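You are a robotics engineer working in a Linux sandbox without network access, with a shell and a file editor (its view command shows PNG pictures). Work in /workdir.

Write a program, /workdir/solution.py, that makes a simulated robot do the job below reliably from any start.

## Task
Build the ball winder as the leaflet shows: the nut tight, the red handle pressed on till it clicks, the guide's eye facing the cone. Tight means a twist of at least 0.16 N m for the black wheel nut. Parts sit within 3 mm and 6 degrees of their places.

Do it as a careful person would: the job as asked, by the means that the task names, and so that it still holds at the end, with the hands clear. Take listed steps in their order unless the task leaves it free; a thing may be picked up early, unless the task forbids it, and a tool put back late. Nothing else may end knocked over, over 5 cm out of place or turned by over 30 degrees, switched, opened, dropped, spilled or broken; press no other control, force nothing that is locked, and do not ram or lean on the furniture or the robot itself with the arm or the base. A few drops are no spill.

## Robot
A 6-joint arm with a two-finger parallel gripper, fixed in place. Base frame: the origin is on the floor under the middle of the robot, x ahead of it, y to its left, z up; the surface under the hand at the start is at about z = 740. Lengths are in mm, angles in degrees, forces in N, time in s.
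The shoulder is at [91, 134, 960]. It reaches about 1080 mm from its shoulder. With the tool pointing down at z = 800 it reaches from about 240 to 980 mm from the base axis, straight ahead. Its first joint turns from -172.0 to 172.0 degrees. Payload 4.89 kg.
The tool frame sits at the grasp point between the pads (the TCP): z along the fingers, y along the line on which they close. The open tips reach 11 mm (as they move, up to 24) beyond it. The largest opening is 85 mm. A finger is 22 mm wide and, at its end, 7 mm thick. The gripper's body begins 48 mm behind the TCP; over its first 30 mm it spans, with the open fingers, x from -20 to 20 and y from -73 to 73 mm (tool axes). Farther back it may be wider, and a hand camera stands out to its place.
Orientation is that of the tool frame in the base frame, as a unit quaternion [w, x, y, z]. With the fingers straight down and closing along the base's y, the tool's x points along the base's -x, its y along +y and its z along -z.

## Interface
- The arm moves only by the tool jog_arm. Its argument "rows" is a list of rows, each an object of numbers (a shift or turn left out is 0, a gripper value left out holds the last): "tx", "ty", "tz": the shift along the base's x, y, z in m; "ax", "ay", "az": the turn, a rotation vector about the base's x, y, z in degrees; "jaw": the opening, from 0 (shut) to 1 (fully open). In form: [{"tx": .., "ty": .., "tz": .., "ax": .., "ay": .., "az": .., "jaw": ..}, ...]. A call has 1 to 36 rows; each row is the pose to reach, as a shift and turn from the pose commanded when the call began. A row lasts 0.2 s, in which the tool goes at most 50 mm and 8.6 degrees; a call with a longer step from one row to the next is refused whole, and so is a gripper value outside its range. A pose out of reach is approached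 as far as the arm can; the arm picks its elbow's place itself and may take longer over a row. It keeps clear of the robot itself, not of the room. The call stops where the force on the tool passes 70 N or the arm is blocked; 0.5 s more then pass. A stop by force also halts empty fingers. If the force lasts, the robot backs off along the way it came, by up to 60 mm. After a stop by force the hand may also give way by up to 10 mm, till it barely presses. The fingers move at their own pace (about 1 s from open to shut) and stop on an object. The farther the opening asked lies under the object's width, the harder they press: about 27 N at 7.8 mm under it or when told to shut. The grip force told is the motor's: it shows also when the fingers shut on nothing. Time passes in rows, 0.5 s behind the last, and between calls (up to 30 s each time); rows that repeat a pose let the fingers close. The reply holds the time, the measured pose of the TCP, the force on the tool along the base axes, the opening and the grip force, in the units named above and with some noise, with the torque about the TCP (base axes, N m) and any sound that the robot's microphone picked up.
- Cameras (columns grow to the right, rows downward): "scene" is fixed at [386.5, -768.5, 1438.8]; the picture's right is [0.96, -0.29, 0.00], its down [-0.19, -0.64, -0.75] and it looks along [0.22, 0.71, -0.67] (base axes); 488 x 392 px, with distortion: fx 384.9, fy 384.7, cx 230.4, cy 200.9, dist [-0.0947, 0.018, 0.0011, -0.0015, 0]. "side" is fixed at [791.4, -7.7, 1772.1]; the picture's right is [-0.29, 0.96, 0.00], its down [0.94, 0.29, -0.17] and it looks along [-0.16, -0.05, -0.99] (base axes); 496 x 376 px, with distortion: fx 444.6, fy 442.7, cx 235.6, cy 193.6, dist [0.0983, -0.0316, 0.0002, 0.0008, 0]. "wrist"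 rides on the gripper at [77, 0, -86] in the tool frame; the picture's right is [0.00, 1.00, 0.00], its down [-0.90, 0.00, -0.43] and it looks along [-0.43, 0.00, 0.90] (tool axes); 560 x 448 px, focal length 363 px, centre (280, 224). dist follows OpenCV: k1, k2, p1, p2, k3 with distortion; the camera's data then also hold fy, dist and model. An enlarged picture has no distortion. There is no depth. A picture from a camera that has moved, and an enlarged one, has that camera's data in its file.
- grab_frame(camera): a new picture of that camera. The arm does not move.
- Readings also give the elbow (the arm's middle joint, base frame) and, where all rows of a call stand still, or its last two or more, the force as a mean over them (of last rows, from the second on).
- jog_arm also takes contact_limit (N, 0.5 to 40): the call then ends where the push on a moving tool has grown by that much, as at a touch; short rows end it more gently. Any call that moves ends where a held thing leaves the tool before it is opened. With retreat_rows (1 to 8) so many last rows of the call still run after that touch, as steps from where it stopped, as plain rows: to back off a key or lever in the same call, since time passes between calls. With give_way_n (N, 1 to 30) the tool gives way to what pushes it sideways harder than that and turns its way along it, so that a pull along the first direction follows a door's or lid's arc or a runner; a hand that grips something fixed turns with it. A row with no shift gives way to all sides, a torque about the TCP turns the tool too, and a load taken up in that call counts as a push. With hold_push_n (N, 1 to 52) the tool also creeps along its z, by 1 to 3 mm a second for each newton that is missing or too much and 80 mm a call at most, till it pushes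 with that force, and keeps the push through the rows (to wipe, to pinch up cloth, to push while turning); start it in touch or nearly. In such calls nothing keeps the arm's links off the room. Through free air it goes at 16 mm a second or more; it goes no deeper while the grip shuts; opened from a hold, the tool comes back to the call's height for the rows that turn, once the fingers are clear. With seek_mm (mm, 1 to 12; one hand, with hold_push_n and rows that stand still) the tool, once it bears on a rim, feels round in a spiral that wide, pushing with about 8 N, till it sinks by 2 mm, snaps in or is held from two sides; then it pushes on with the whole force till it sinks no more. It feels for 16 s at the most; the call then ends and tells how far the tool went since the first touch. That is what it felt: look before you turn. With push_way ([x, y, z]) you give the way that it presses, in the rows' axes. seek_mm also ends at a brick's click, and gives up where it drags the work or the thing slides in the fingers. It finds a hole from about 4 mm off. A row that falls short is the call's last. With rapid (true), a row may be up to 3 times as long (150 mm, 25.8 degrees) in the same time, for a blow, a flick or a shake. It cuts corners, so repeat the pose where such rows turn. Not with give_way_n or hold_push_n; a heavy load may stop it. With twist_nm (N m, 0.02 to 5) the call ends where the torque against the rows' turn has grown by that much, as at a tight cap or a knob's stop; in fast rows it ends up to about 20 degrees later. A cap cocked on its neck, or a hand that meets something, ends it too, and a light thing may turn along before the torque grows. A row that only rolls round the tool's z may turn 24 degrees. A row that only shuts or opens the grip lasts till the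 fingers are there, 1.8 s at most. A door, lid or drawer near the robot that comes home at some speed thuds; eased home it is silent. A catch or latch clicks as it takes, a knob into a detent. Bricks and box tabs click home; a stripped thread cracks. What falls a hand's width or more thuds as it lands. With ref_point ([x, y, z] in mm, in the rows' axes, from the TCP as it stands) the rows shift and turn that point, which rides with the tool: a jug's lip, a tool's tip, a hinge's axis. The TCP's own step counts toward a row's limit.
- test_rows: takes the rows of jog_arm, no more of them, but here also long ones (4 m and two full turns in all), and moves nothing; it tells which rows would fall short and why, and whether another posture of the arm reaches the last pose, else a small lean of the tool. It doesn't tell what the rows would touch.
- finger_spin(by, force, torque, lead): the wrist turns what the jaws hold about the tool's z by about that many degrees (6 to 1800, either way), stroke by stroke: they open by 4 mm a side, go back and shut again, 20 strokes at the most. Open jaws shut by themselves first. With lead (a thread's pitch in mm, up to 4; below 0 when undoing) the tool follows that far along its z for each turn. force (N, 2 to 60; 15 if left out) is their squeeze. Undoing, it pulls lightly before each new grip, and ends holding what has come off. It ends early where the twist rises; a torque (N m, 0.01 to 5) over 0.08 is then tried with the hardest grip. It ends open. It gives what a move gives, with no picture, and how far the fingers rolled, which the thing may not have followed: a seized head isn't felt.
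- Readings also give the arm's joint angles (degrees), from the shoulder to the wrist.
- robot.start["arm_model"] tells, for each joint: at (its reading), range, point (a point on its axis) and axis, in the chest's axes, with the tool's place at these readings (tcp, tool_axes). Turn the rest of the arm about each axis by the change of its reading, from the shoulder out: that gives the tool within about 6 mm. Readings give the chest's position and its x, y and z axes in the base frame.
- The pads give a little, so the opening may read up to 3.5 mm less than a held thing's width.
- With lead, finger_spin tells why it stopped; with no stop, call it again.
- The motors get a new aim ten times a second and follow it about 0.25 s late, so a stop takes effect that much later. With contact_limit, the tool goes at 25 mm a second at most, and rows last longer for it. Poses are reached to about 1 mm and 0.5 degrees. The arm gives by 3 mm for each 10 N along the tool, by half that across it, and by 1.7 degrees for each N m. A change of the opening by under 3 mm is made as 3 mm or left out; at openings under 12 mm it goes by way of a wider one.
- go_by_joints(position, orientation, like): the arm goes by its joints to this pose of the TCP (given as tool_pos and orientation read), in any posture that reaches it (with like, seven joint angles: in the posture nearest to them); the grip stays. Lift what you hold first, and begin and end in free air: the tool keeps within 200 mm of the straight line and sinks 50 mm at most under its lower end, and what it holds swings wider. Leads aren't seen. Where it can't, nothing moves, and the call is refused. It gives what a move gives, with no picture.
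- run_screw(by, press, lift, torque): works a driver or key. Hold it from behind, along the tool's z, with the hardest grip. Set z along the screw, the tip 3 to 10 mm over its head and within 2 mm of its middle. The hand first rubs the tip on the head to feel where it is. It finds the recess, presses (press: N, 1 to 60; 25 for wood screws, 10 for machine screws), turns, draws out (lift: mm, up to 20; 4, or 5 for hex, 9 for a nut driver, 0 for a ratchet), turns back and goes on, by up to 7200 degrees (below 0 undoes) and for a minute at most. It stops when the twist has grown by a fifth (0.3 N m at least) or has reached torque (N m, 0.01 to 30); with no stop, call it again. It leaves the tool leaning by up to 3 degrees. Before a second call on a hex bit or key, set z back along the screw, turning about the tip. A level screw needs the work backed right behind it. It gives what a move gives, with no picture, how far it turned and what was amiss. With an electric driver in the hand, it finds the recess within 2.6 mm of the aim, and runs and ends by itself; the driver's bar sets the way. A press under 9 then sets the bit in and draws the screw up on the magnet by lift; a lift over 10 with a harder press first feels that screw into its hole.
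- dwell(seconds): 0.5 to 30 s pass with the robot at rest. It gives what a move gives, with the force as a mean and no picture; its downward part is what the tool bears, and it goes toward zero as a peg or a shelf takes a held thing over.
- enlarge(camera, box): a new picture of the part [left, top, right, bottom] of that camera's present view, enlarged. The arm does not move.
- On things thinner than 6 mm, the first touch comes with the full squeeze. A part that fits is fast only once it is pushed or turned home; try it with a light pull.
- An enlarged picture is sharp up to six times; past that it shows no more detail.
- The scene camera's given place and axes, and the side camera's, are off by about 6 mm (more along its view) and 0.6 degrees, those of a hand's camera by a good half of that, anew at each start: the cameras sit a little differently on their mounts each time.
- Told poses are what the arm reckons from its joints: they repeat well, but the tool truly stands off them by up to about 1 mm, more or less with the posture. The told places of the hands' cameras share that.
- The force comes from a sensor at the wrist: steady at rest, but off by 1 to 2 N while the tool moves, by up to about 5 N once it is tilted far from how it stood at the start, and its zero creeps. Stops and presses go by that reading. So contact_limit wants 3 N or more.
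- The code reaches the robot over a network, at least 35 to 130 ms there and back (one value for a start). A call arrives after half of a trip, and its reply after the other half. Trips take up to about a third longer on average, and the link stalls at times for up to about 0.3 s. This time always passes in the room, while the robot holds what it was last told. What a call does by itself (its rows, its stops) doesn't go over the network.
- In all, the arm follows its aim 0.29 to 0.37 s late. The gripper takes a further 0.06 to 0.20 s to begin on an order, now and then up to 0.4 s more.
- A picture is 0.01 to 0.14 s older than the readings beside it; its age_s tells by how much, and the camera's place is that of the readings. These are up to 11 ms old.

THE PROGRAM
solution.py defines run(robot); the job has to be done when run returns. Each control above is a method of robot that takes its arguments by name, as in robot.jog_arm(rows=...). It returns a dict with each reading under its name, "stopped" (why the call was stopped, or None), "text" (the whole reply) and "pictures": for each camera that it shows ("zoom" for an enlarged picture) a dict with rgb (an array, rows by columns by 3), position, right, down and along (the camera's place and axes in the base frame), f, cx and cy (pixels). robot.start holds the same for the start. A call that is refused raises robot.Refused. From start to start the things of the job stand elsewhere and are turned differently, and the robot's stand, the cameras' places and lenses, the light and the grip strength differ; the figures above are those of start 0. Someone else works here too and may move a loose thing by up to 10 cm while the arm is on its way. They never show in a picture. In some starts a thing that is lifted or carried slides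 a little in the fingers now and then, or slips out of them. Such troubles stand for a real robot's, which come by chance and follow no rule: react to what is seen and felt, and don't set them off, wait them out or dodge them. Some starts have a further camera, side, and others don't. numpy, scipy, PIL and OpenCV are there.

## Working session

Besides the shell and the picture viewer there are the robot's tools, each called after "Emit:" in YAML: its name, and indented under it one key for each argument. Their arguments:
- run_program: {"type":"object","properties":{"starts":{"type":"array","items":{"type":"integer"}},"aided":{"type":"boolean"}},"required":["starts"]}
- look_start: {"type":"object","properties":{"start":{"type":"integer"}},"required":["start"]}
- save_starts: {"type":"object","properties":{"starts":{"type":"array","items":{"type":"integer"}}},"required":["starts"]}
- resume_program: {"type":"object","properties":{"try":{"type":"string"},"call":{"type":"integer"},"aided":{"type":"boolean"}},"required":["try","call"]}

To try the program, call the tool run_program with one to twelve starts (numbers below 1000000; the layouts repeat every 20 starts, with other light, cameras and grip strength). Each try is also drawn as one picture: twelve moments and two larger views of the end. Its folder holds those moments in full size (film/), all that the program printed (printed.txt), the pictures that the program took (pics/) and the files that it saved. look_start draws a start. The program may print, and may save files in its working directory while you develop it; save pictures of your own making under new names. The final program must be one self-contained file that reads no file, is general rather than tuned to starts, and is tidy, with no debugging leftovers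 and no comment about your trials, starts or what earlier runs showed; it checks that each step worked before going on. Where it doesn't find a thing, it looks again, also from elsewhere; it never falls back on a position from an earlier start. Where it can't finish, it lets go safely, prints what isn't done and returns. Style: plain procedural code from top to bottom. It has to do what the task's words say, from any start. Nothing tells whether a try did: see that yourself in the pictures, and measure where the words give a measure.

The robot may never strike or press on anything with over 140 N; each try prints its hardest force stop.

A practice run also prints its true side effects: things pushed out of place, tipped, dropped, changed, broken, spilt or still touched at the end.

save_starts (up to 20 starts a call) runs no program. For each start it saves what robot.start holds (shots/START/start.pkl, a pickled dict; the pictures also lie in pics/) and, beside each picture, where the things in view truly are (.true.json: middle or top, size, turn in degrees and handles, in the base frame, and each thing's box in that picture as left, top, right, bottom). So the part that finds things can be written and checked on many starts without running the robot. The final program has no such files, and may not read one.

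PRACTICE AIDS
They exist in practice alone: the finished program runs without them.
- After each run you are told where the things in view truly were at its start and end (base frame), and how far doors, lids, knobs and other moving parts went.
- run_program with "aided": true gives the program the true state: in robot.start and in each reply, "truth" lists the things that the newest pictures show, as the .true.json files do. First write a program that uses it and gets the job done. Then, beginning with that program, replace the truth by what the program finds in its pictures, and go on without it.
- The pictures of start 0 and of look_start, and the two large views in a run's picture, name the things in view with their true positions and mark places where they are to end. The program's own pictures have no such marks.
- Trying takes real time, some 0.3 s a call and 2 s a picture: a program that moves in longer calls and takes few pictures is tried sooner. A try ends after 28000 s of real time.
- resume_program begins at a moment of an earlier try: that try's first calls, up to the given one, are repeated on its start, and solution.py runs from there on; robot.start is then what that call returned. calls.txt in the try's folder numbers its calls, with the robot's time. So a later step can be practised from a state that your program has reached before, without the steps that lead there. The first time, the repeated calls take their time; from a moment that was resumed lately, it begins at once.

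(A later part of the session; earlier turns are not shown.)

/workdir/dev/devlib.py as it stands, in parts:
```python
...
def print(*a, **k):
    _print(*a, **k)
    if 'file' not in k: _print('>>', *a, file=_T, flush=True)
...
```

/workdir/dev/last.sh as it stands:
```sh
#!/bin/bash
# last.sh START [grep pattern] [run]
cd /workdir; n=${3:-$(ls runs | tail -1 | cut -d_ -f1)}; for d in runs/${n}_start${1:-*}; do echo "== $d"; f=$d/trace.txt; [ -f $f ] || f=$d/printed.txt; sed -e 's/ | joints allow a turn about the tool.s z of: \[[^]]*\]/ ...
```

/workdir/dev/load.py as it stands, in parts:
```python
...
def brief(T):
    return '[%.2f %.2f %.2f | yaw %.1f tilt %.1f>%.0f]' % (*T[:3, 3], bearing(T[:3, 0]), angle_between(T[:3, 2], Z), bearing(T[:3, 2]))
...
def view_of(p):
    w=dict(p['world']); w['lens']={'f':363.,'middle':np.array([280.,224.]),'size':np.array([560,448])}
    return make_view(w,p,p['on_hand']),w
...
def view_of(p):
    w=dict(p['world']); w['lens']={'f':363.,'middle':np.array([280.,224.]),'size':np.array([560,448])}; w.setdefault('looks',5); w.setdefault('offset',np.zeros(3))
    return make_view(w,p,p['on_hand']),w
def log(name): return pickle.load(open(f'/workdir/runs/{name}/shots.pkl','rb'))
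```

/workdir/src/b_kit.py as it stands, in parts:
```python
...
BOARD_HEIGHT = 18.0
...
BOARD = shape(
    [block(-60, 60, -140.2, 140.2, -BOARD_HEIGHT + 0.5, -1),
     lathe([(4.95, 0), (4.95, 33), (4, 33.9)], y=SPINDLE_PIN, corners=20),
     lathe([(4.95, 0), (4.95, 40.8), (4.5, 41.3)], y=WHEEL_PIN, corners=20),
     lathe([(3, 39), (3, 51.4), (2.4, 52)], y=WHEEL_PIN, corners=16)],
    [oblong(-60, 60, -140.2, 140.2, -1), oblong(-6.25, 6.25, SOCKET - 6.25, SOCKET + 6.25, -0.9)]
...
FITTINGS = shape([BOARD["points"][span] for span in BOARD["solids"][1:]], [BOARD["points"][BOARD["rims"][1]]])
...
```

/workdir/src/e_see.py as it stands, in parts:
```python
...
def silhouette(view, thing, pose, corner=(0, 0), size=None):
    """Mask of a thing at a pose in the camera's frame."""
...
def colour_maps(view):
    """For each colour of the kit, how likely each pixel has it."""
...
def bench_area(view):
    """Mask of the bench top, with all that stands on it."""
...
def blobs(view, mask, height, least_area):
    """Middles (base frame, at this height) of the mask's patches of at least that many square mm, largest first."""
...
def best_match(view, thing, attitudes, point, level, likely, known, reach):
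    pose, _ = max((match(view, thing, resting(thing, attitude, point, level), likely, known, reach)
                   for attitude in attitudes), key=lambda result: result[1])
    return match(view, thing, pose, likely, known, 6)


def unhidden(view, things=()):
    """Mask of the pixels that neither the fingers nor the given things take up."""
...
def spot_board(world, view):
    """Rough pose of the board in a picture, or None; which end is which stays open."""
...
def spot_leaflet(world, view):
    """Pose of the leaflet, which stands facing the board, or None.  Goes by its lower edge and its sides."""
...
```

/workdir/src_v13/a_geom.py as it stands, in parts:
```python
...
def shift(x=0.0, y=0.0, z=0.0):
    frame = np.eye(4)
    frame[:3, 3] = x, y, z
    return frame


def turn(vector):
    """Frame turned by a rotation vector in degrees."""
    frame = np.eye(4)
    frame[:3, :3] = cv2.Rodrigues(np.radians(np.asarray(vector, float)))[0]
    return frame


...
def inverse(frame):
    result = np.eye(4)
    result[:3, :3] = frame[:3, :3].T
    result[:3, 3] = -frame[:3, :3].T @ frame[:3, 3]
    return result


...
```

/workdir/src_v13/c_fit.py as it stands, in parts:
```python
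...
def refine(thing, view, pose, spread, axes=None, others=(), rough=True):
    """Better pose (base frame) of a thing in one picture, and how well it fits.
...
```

View /workdir/pics/m.png

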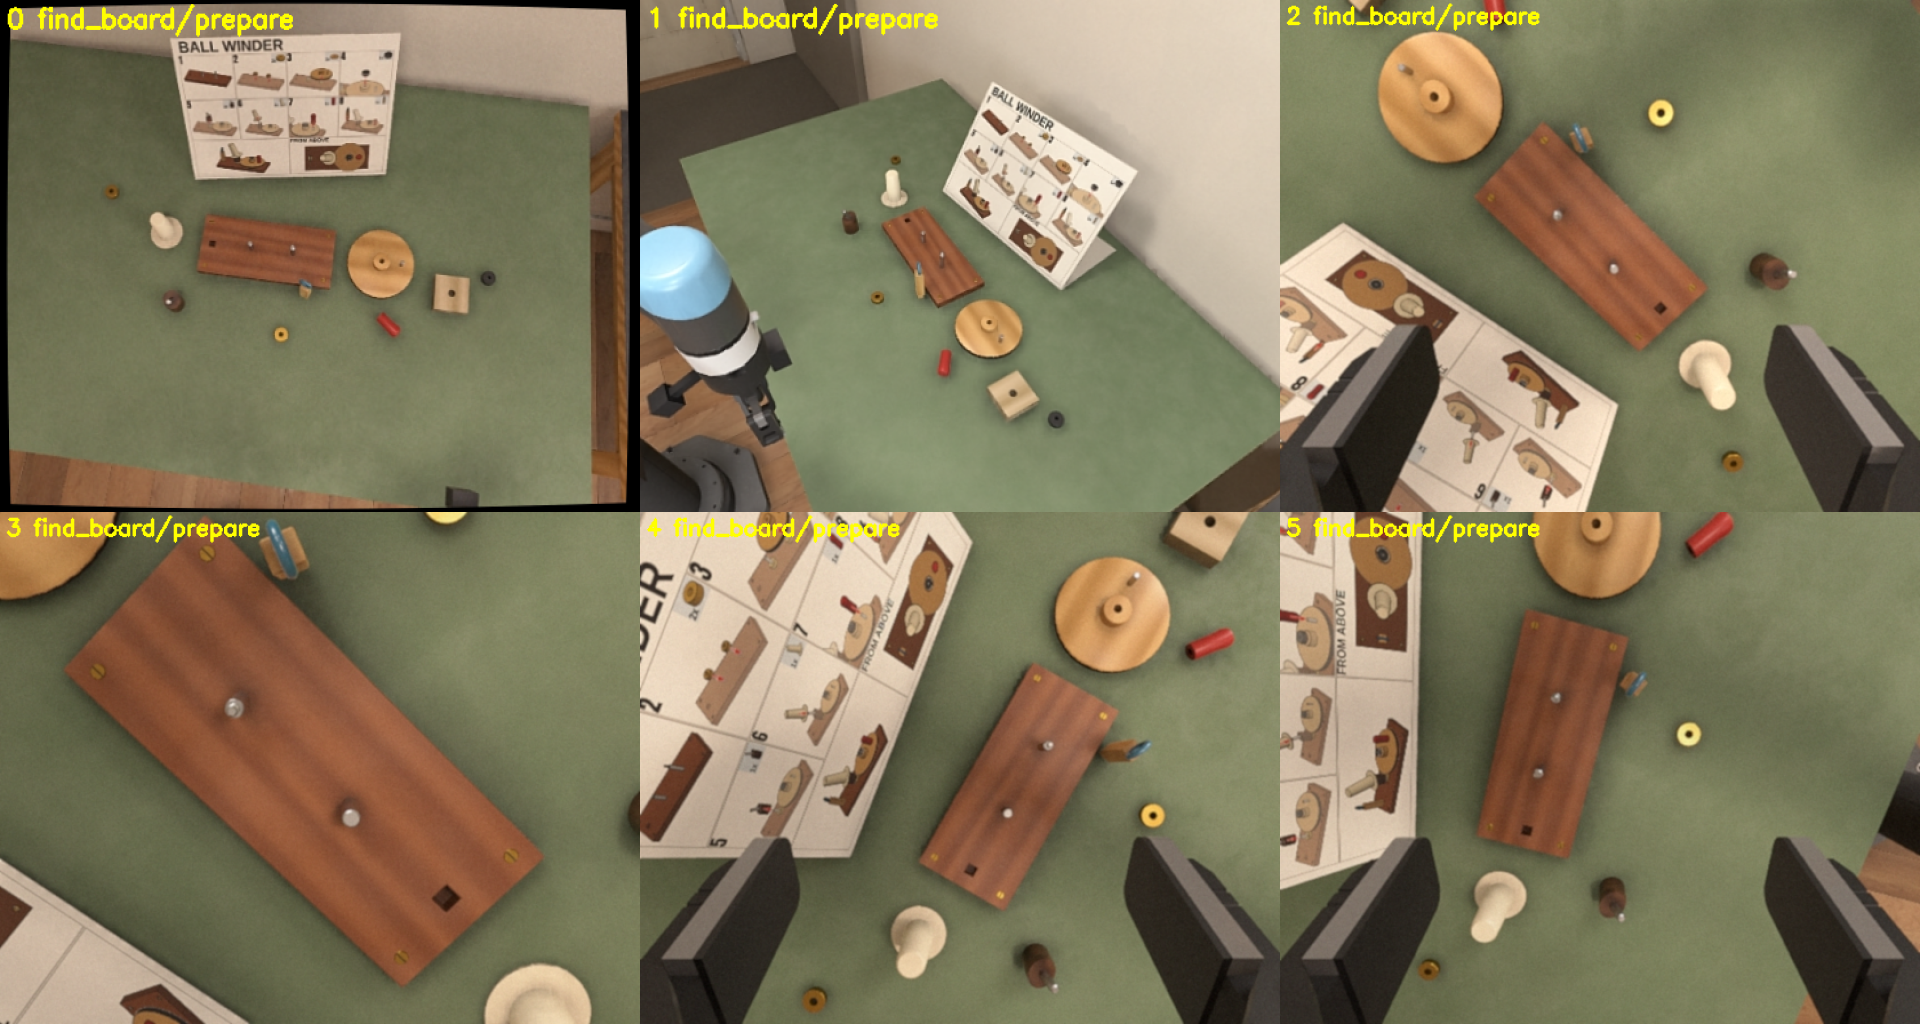

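```bash
cd /workdir; python3 - <<'E'
exec(open('dev/load.py').read())
L=log('016_start19')
for a,b in ((2,3),(4,None),(5,6),(7,8),(9,None),(10,11),(12,13),(21,None),(33,34)):
    v,w=view_of(L[a])
    likely, known = colour_maps(v)["teak"] + colour_maps(v)["walnut"], unhidden(v)
    att = [turn(heading * Z) for heading in range(0, 180, 6)]
    res = [best_match(v, BOARD, att, point, w["bench"], likely, known, 60) for point in blobs(v, (likely > 0.5) * bench_area(v) * known, w["bench"] + 15, 6000)[:4]]
    print(a,[round(r[1],2) for r in res])
    if b is None: continue
    pose=spot_board(w,v); z,_=view_of(L[b])
    for sp in ((5,5,0,0,0,2),(5,5,12,0,0,2)):
        p,q=refine(BOARD,z,pose,sp)
        r=[refine(FITTINGS,z,p@turn(e*Z),(1,1,0,0,0,.3)) for e in (0,180)]
        print('   ',sp,brief(p),round(q,2),[round(x[1],2) for x in r])
    p=max(r,key=lambda x:x[1])[0]
    w['board']=shift(z=w["bench"] + BOARD_HEIGHT - p[2, 3]) @ p
    l=spot_leaflet(w,v); print('   leaflet',None if l is None else brief(l))
E
```

```text
2 [0.54]
    (5, 5, 0, 0, 0, 2) [827.76 -11.11 757.50 | yaw 0.1 tilt 0.0>172] 0.48 [0.43, 0.0]
    (5, 5, 12, 0, 0, 2) [827.47 -9.61 772.48 | yaw 0.2 tilt 0.0>146] 0.66 [0.26, 0.0]
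   leaflet [1000.45 -38.94 740.00 | yaw 8.6 tilt 0.0>132]
4 [0.5]
5 [0.5]
    (5, 5, 0, 0, 0, 2) [836.84 -13.74 757.50 | yaw 0.2 tilt 0.0>53] 0.46 [0.44, 0.0]
    (5, 5, 12, 0, 0, 2) [833.70 -12.99 772.84 | yaw 0.1 tilt 0.0>95] 0.69 [0.33, 0.0]
   leaflet [1006.15 -39.91 740.00 | yaw 8.9 tilt 0.0>97]
7 [0.53]
    (5, 5, 0, 0, 0, 2) [834.45 -13.91 757.50 | yaw 0.2 tilt 0.0>-20] 0.47 [0.43, 0.01]
    (5, 5, 12, 0, 0, 2) [833.54 -13.42 772.93 | yaw 0.1 tilt 0.0>86] 0.65 [0.28, 0.0]
   leaflet [1006.15 -58.29 740.00 | yaw 9.0 tilt 0.0>84]
9 [0.49]
10 [0.51]
    (5, 5, 0, 0, 0, 2) [836.65 -13.86 757.50 | yaw 0.2 tilt 0.0>34] 0.47 [0.46, 0.0]
    (5, 5, 12, 0, 0, 2) [833.63 -9.28 772.42 | yaw 0.2 tilt 0.0>93] 0.62 [0.15, 0.03]
   leaflet [1008.48 -52.53 740.00 | yaw 9.1 tilt 0.0>91]
12 [0.7]
    (5, 5, 0, 0, 0, 2) [840.29 -22.12 757.50 | yaw 0.2 tilt 0.0>179] 0.67 [0.36, 0.11]
    (5, 5, 12, 0, 0, 2) [834.01 -20.48 771.52 | yaw 0.2 tilt 0.0>141] 0.91 [0.71, 0.02]
   leaflet [1008.76 -40.02 740.00 | yaw 8.7 tilt 0.0>66]
21 [0.5]
33 [0.52]
    (5, 5, 0, 0, 0, 2) [833.86 -13.78 757.50 | yaw 0.2 tilt 0.0>-12] 0.46 [0.59, 0.0]
    (5, 5, 12, 0, 0, 2) [832.04 -20.72 772.60 | yaw 0.1 tilt 0.0>80] 0.97 [0.69, 0.03]
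   leaflet [1003.80 -49.78 740.00 | yaw 8.8 tilt 0.0>75]
```

```bash
cd /workdir; cat > dev/t_board.py <<'E'
exec(open('/workdir/dev/load.py').read())
import os
ims=[]
for r in sorted(os.listdir('/workdir/runs')):
    if int(r[:3])<14: continue
    L=log(r); last=L[-1]['world']
    k=[i for i,p in enumerate(L) if p['on_hand']][0]
    v,w=view_of(L[k])
    m=cv2.erode(silhouette(v,BOARD,inverse(v['told']@last['mount'])@last['board']),np.ones((9,9)))>0
    logs = np.log(cv2.GaussianBlur(v["rgb"].astype(np.float32), (0, 0), 0.7) + 4)
    tones = np.dstack([logs[..., 0] - logs[..., 1], logs[..., 2] - logs[..., 1], logs[..., 1]])
    green = (tones[..., 0] < 0.03) & (tones[..., 1] < -0.1) & (tones[..., 2] > 3.6)
    bench=np.median(tones[green],axis=0)
    t=tones[m]-bench
    c=colour_maps(v)
    print(r,bench,np.median(t,0),t.std(0),{n:round(float(x[m].mean()),2) for n,x in c.items() if x[m].mean()>.03})
E
python3 dev/t_board.py
```

```text
014_start0 [-0.04 -0.28  5.02] [ 0.52 -0.09 -0.37] [0.04 0.05 0.12] {'walnut': 0.12, 'teak': 0.86}
014_start1 [-0.06 -0.29  4.9 ] [ 0.5  -0.07 -0.29] [0.04 0.05 0.11] {'walnut': 0.07, 'teak': 0.91}
014_start2 [-0.02 -0.32  4.77] [ 0.52 -0.07 -0.3 ] [0.04 0.05 0.11] {'walnut': 0.06, 'teak': 0.91}
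015_start10 [-0.09 -0.25  4.91] [ 0.52 -0.06 -0.3 ] [0.04 0.05 0.11] {'walnut': 0.06, 'teak': 0.91}
015_start11 [-0.03 -0.36  4.96] [ 0.51 -0.06 -0.3 ] [0.04 0.05 0.12] {'walnut': 0.08, 'teak': 0.89}
015_start3 [-0.06 -0.29  4.66] [ 0.53 -0.08 -0.35] [0.04 0.05 0.11] {'walnut': 0.08, 'teak': 0.9}
015_start4 [-0.07 -0.31  5.05] [ 0.53 -0.11 -0.3 ] [0.04 0.05 0.11] {'walnut': 0.05, 'teak': 0.92}
015_start5 [-0.01 -0.33  5.02] [ 0.54 -0.12 -0.38] [0.04 0.05 0.13] {'walnut': 0.11, 'teak': 0.87}
015_start6 [-0.04 -0.29  4.82] [ 0.54 -0.1  -0.35] [0.04 0.05 0.11] {'walnut': 0.08, 'teak': 0.9}
015_start7 [-0.05 -0.33  4.79] [ 0.53 -0.08 -0.37] [0.04 0.06 0.12] {'walnut': 0.1, 'teak': 0.88}
015_start8 [-0.06 -0.29  4.74] [ 0.55 -0.1  -0.34] [0.04 0.05 0.11] {'walnut': 0.06, 'teak': 0.92}
015_start9 [-0.08 -0.32  4.85] [ 0.52 -0.07 -0.3 ] [0.04 0.05 0.11] {'walnut': 0.07, 'teak': 0.91}
016_start12 [-0.07 -0.28  4.96] [ 0.52 -0.07 -0.34] [0.04 0.05 0.11] {'walnut': 0.09, 'teak': 0.89}
016_start13 [-0.06 -0.27  4.93] [ 0.5  -0.05 -0.25] [0.04 0.05 0.12] {'walnut': 0.06, 'teak': 0.91}
016_start14 [-0.09 -0.25  5.04] [ 0.48 -0.07 -0.22] [0.04 0.05 0.11] {'walnut': 0.05, 'teak': 0.9}
016_start15 [-0.04 -0.3   4.89] [ 0.51 -0.07 -0.24] [0.04 0.05 0.11] {'walnut': 0.04, 'teak': 0.93}
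016_start16 [ 0.03 -0.42  4.87] [ 0.58 -0.11 -0.34] [0.04 0.06 0.11] {'walnut': 0.05, 'teak': 0.93}
016_start17 [-0.02 -0.28  4.9 ] [ 0.51 -0.07 -0.32] [0.04 0.05 0.11] {'walnut': 0.08, 'teak': 0.89}
016_start18 [-0.02 -0.32  5.11] [ 0.54 -0.12 -0.33] [0.04 0.05 0.12] {'walnut': 0.07, 'teak': 0.9}
016_start19 [-0.03 -0.31  4.85] [ 0.52 -0.07 -0.3 ] [0.04 0.05 0.11] {'walnut': 0.07, 'teak': 0.91}
```

```bash
cd /workdir; cat > solution.py <<'E'
import numpy as np
def run(robot):
    p=np.array(robot.start['tool_pos'])
    for ang in (0,45,-45):
      for z in (770,850,950,1050,1150,1250):
        rows=[]
        rs=list(range(500,150,-20))
        for r in rs:
            q=np.array([60+r*np.cos(np.radians(ang)),r*np.sin(np.radians(ang)),z])
            d=(q-p)/1000
            rows.append(dict(tx=float(d[0]),ty=float(d[1]),tz=float(d[2])))
        t=robot.test_rows(rows=rows)['text']
        import re
        m=re.search(r'rows? (\d+)',t)
        print(ang,z,rs[int(m.group(1))-1] if m else None,t[:200].replace('\n',' | '))
E
```

```text
(no output)
```

Emit:
run_program:
  starts: [0]

```text
start 0: the program ran to its end; ended at 1 s after 18 calls; force stops 0; side effects: none; picture: runs/017_start0/film.png
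truly, at the start (base frame, mm): brass bush middle [578.0, 59.0, 745.0], turned 63.0 degrees; brass bush middle [583.0, -23.0, 745.0], turned -66.0 degrees; drive wheel middle [716.0, -284.0, 758.0], turned -77.0 degrees; slanted spindle head middle [692.0, 194.0, 776.0], turned 133.0 degrees; winding cone middle [774.0, 204.0, 783.0], turned -100.0 degrees; yarn guide middle [565.0, -362.0, 796.0], turned 37.0 degrees; black wheel nut middle [545.0, -132.0, 747.0], turned -123.0 degrees; red crank handle middle [509.0, -428.0, 752.0], turned -106.0 degrees; ball winder leaflet middle [991.0, -3.0, 873.0], turned -85.0 degrees
truly, at the end (base frame, mm): brass bush middle [578.0, 59.0, 745.0], turned 63.0 degrees; brass bush middle [583.0, -23.0, 745.0], turned -66.0 degrees; drive wheel middle [716.0, -284.0, 758.0], turned -77.0 degrees; slanted spindle head middle [692.0, 194.0, 776.0], turned 133.0 degrees; winding cone middle [774.0, 204.0, 783.0], turned -100.0 degrees; yarn guide middle [565.0, -362.0, 796.0], turned 37.0 degrees; black wheel nut middle [545.0, -132.0, 747.0], turned -123.0 degrees; red crank handle middle [509.0, -428.0, 752.0], turned -106.0 degrees; ball winder leaflet middle [991.0, -3.0, 873.0], turned -85.0 degrees
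0 770 260 would fall short: row 13, 14, 15, 16, 17, 18 (row 13: the arm would meet the robot's body; short by 14.0 mm and 0.0 degrees; no clear posture reaches the last pose from here; it does with the tool tur
0 850 220 would fall short: row 15, 16, 17, 18 (row 15: the arm would meet the robot's body; short by 6.0 mm and 0.0 degrees; no clear posture reaches the last pose from here; it does with the tool turned by [-
0 950 180 would fall short: row 17, 18 (row 17: the arm would meet the robot's body; short by 10.0 mm and 0.0 degrees; no clear posture reaches the last pose from here; it does with the tool turned by [-11.0, 1
0 1050 None every row is in reach
0 1150 None every row is in reach
0 1250 None every row is in reach
45 770 260 would fall short: row 13, 14, 15, 16, 17, 18 (row 13: the arm would meet the robot's body; short by 14.0 mm and 0.0 degrees; no clear posture reaches the last pose from here)
45 850 220 would fall short: row 15, 16, 17, 18 (row 15: the arm would meet the robot's body; short by 10.0 mm and 0.0 degrees; no clear posture reaches the last pose from here; it does with the tool turned by [
45 950 180 would fall short: row 17, 18 (row 17: the arm would meet the robot's body; short by 6.0 mm and 0.0 degrees; no clear posture reaches the last pose from here; it does with the tool turned by [-15.0, 0.
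45 1050 None every row is in reach
45 1150 None every row is in reach
45 1250 None every row is in reach
-45 770 260 would fall short: row 13, 14, 15, 16, 17, 18 (row 13: the arm would meet the robot's body; short by 14.0 mm and 0.0 degrees; no clear posture reaches the last pose from here)
-45 850 220 would fall short: row 15, 16, 17, 18 (row 15: the arm would meet the robot's body; short by 5.0 mm and 0.0 degrees; no clear posture reaches the last pose from here; it does with the tool turned by [-
-45 950 200 would fall short: row 16, 17, 18 (row 16: the arm would meet the robot's body; short by 9.0 mm and 0.0 degrees; no clear posture reaches the last pose from here; it does with the tool turned by [-21.0
-45 1050 None every row is in reach
-45 1150 None every row is in reach
-45 1250 None every row is in reach
```

```bash
cd /workdir; for r in 014 015 016; do dev/last.sh '*' 'SLIP|gripped|==|>> Try' $r | grep -B1 -A3 SLIP | cut -c1-200; done; for r in 014 015 016; do dev/last.sh '*' 'PLAN|SLIP' $r | grep -B1 SLIP | cut -c1-120; done; for r in 014 015 016; do dev/last.sh '*' 'in hand|==' $r | awk '/==/{n=$2} /still/{s=$0; q=$(NF-2)} /slid/{l=$0} /tipped/{if(q<0.8){print n; print s; print l; print $0}}' | cut -c1-120; done
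```

```text
 gripped bush 27.6 27.1 [-0.21 0.24 25.41 | yaw 164.9 tilt 179.9>-8] #27
 SLIP bush [673.58 5.82 795.28 | yaw -0.5 tilt 0.1>-8] ft_force: [0.3, 0.4, 0.7] | width: 0.0 | stopped in row 9: the held thing left the tool #27
 gripped bush 27.6 26.6 [0.31 0.18 25.39 | yaw 165.1 tilt 179.9>83] #35
 gripped bush 27.9 26.6 [-0.19 0.12 25.08 | yaw 165.3 tilt 179.8>-97] #46
 gripped wheel 34.1 26.5 [0.68 -0.19 38.37 | yaw -134.9 tilt 179.8>74] #50
 gripped bush 28.1 34.5 [0.03 0.22 25.78 | yaw -179.9 tilt 179.8>-82] #31
 SLIP bush [784.57 69.34 817.11 | yaw -0.1 tilt 0.4>-113] F: [-0.8, 0.1, -0.2] | row 14: the held thing left the tool #31
>> Trying again: the bush has slipped out of the fingers.
 gripped bush 28.1 34.5 [-0.02 0.51 25.58 | yaw -149.7 tilt 179.8>98] #34
 gripped bush 28.1 35.4 [0.30 0.08 25.47 | yaw 164.9 tilt 179.8>15] #38
--
 gripped guide 18.0 27.6 [29.64 0.07 69.89 | yaw 0.1 tilt 150.0>180] #60
 SLIP guide [684.93 50.86 783.42 | yaw 90.0 tilt 0.2>24] F: [-1.0, 0.0, 0.8] | row 15: the held thing left the tool #60
>> Trying again: the guide has slipped out of the fingers.
 gripped guide 18.0 27.3 [46.16 -0.02 65.76 | yaw 90.0 tilt 135.0>180] #63
== runs/015_start7
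 gripped bush 28.0 24.2 [-0.48 0.21 25.18 | yaw -164.8 tilt 179.8>-7] #31
 SLIP bush [160.07 689.26 797.04 | yaw 60.0 tilt 0.0>149] F: [0.0, 0.9, 0.2] | row 5: the held thing left the tool #31
>> Trying again: the bush has slipped out of the fingers.
 gripped bush 27.5 23.7 [0.13 -0.13 24.89 | yaw -165.2 tilt 179.7>127] #34
 gripped wheel 33.9 24.6 [-0.39 -0.08 38.72 | yaw 179.9 tilt 179.9>-42] #38
 PLAN bush 43 0 0 [580.32 60.40 765.98 | yaw 165.0 tilt 180.0>-13] #26
 SLIP bush [673.58 5.82 795.28 | yaw -0.5 tilt 0.1>-8] ft_force: [0.3, 0.4, 0.7] | width: 0.0 | stopped in row 9: the he
 PLAN bush 43 15 0 [848.75 268.10 764.91 | yaw -165.0 tilt 180.0>-119] #30
 SLIP bush [784.57 69.34 817.11 | yaw -0.1 tilt 0.4>-113] F: [-0.8, 0.1, -0.2] | row 14: the held thing left the tool #3
--
 PLAN guide 33 0 -30 [472.37 -75.12 813.89 | yaw 118.2 tilt 150.0>-62] #59
 SLIP guide [684.93 50.86 783.42 | yaw 90.0 tilt 0.2>24] F: [-1.0, 0.0, 0.8] | row 15: the held thing left the tool #60
 PLAN bush 43 60 0 [159.00 688.71 765.44 | yaw -105.0 tilt 180.0>53] #30
 SLIP bush [160.07 689.26 797.04 | yaw 60.0 tilt 0.0>149] F: [0.0, 0.9, 0.2] | row 5: the held thing left the tool #31
runs/014_start0
 in hand still [-0.05 -0.17 -0.27] [-0.06 0.01 0.02] 0.69 21.6 #68
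 in hand slid [-0.04 -0.05 -0.48] [ 0.02 -0. 0.01] 0.69 21.6 #68
 in hand tipped [ 0.02 0.34 -1.5 ] [ 1.09 -0.12 0.04] 0.73 21.6 #68
runs/014_start2
 in hand still [-0.52 0.04 0.39] [ 0.08 0.1 -0.02] 0.72 35.6 #49
 in hand slid [-0.6 0.13 0.57] [ 0.13 0.06 -0.02] 0.81 35.6 #49
 in hand tipped [-1.05 0.47 1.27] [ 0.36 -0.01 0.07] 0.8 35.6 #49
runs/015_start10
 in hand still [ 0.02 -0.1 -0.29] [-0.07 0.04 -0.02] 0.78 36.0 #45
 in hand slid [ 0.03 -0.24 -0.52] [-0. 0.03 -0.02] 0.8 36.0 #45
 in hand tipped [ 0.04 -0.64 -1.06] [ 0.29 0.03 -0.07] 0.84 36.0 #45
runs/015_start10
 in hand still [-0.04 0.12 0.03] [ 0.02 0.07 -0.01] 0.7 17.9 #57
 in hand slid [-0.05 0.47 -1.68] [ 0.18 0.06 -0.01] 0.88 17.9 #57
 in hand tipped [-0.07 1.17 -1.18] [ 0.15 0.02 -0.11] 0.9 17.9 #57
runs/015_start11
 in hand still [ 0.04 0.12 -0.05] [ 0.01 0. -0.2 ] 0.71 21.6 #59
 in hand slid [ 0.04 0.19 -0.19] [ 0.04 0. -0.19] 0.73 21.6 #59
 in hand tipped [ 0.01 0.64 -1.22] [ 1.06 -0.16 -0.85] 0.76 21.6 #59
runs/015_start5
 in hand still [-0.51 0.05 -0.15] [ 0.12 0.11 -0.04] 0.19 35.2 #56
 in hand slid [ 0.05 -0.33 -8.46] [-0.14 -0.03 0.01] 0.25 35.2 #56
 in hand tipped [-5.51 -0.19 -2.33] [-1.48 6.34 -2.08] 0.37 35.2 #56
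runs/015_start5
 in hand still [-0.09 0.03 0.01] [ 0. 0.03 -0. ] 0.09 34.8 #57
 in hand slid [ 0.12 0.1 -11.24] [ 0.04 -0.01 -0. ] 0.23 34.8 #57
 in hand tipped [-7.23 1.78 -1.37] [ 3.27 11.37 -0.01] 0.83 34.8 #57
runs/015_start5
 in hand still [-0.56 0.14 0.27] [ 0.01 0.1 -0.04] 0.61 35.2 #64
 in hand slid [-0.97 0.2 0.95] [ 0.04 0.25 -0.09] 0.74 35.2 #64
 in hand tipped [-1.6 0.32 1.29] [ 0.01 -0.13 -0.01] 0.8 35.2 #64
runs/015_start5
 in hand still [0.45 0.18 0.21] [ 0.02 -0.19 0.06] 0.74 35.2 #66
 in hand slid [0.36 0.32 0.57] [ 0.07 -0.19 0.07] 0.78 35.2 #66
 in hand tipped [ 1.24 0.08 -0.07] [ 0.18 -3.56 1.34] 0.81 35.2 #66
runs/015_start5
 in hand still [0.15 0.07 0.1 ] [ 0.03 -0.14 0.04] 0.78 35.2 #67
 in hand slid [0.06 0.16 0.37] [ 0.06 -0.13 0.04] 0.78 35.2 #67
 in hand tipped [ 0.83 -0.06 -0.26] [ 0.19 -3.44 1.25] 0.83 35.2 #67
runs/015_start5
 in hand still [ 0.52 -0.5 -0.04] [-0.23 -0.15 -0.01] 0.56 22.0 #75
 in hand slid [ -0.23 0.16 -23.63] [0.23 0.2 0. ] 0.59 22.0 #75
 in hand tipped [-5.54 8.5 -9.66] [4.36 2.71 0.05] 0.89 22.0 #75
runs/015_start5
 in hand still [ 0.15 -0.06 -0.02] [ 0. 0.01 -0.01] 0.21 22.0 #77
 in hand slid [ 0.15 -0.34 -9.58] [0.05 0.03 0. ] 0.36 22.0 #77
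 in hand tipped [ 2.23 -4.1 3.36] [-1.63 -0.9 -0.05] 0.99 22.0 #77
runs/015_start5
 in hand still [-0.04 0.26 0.01] [ 0.06 0.01 -0.01] 0.59 18.0 #82
 in hand slid [-0.08 0.24 -5.22] [0.06 0.03 0.01] 0.83 18.0 #82
 in hand tipped [-0.06 3.68 -3.01] [ 2.63 -0.07 0.08] 0.96 18.0 #82
runs/015_start6
 in hand still [ 0.01 -0.19 -0.19] [-0.12 -0.05 0.04] 0.41 34.0 #41
 in hand slid [-0.1 0.15 -2.75] [-0.01 0.02 0.05] 0.9 34.0 #41
 in hand tipped [-0.13 0.19 -2.72] [-0.02 0.02 0.19] 0.89 34.0 #41
runs/015_start7
 in hand still [ 0.36 0.45 -0.11] [ 0.15 -0.24 -0.03] 0.78 18.1 #65
 in hand slid [ 0.37 0.22 -0.38] [ 0.07 -0.2 -0.03] 0.76 18.1 #65
 in hand tipped [0.44 1.11 0.67] [-1.39 -0.53 -0.04] 0.86 18.1 #65
runs/015_start8
 in hand still [ 0.01 0.06 -0.35] [-0.12 0.01 -0.02] 0.77 36.0 #46
 in hand slid [ 0.02 -0.1 -0.58] [-0.04 0.01 -0.02] 0.8 36.0 #46
 in hand tipped [ 0.02 -0.26 -0.74] [ 0.04 0.01 -0.1 ] 0.81 36.0 #46
runs/015_start9
 in hand still [-0.03 0.02 -0.36] [-0.06 0.05 -0.03] 0.72 35.9 #45
 in hand slid [-0.04 -0.09 -0.54] [ 0.01 0.05 -0.02] 0.73 35.9 #45
 in hand tipped [-0.08 -0.38 -1.05] [ 0.44 0.05 -0.07] 0.79 35.9 #45
runs/016_start12
 in hand still [-0.16 -0.19 -0.29] [-0.15 -0.02 0. ] 0.78 36.1 #48
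 in hand slid [-0.16 -0.36 -0.51] [-0.1 -0.02 0.01] 0.82 36.1 #48
 in hand tipped [-0.15 -0.76 -0.98] [ 0.05 -0.03 0.02] 0.83 36.1 #48
runs/016_start13
 in hand still [ 0.05 -0.25 -0.12] [-0.11 -0.01 0.05] 0.34 34.0 #38
 in hand slid [-0.17 0.07 -3.87] [0.12 0.18 0.07] 0.87 34.0 #38
 in hand tipped [-0.12 0.05 -3.84] [0.23 0.35 0.78] 0.91 34.0 #38
runs/016_start13
 in hand still [ 0.01 0.08 -0.32] [-0.07 -0.02 -0.02] 0.66 21.7 #56
 in hand slid [-0.05 0.29 -0.72] [ 0.05 0.02 -0.02] 0.72 21.7 #56
 in hand tipped [-0.21 0.77 -1.71] [ 0.88 0.27 -0.04] 0.76 21.7 #56
runs/016_start14
 in hand still [ 0.08 -0.05 -0.21] [-0.04 -0. 0.01] 0.78 36.0 #47
 in hand slid [ 0.15 -0.12 -0.37] [-0. 0.03 0.01] 0.82 36.0 #47
 in hand tipped [ 0.34 -0.38 -0.94] [0.29 0.35 0.09] 0.84 36.0 #47
runs/016_start14
 in hand still [0.15 0.09 0.55] [-0.04 0.05 -0. ] 0.79 22.1 #55
 in hand slid [0.15 0.12 0.57] [-0.02 0.04 0. ] 0.79 22.1 #55
 in hand tipped [0.2 0.29 0.56] [0.03 0.11 0.02] 0.8 22.1 #55
runs/016_start14
 in hand still [ 0.13 -0.13 -0.02] [-0.09 -0.09 0. ] 0.74 17.9 #59
 in hand slid [ 0.02 -0.24 -2.13] [-0.1 -0.09 0.01] 0.88 17.9 #59
 in hand tipped [-0.33 -0.6 -1.83] [ 0.41 -0.64 0.06] 0.93 17.9 #59
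runs/016_start16
 in hand still [ 0.01 0.09 -0.46] [-0.12 0.02 -0.02] 0.77 35.8 #44
 in hand slid [-0.02 -0.11 -0.91] [ 0.06 0.02 -0.02] 0.85 35.8 #44
 in hand tipped [-0.05 -0.36 -1.47] [ 0.46 0.01 -0.08] 0.87 35.8 #44
runs/016_start16
 in hand still [-0.15 -0.16 -0.17] [ 0.04 0.05 -0.06] 0.72 17.9 #56
 in hand slid [ 0.18 -0.16 -0.59] [ 0.05 -0.01 -0.05] 0.75 17.9 #56
 in hand tipped [-1.28 -0.1 -0.08] [ 0.12 1.14 -0.2 ] 0.73 17.9 #56
runs/016_start19
 in hand still [-0.06 0.02 -0.37] [-0.04 -0.01 0. ] 0.74 35.9 #87
 in hand slid [-0.06 -0.12 -0.62] [ 0.01 -0. 0. ] 0.76 35.9 #87
 in hand tipped [-0.06 -0.44 -1.11] [ 0.51 0.01 -0. ] 0.79 35.9 #87
```

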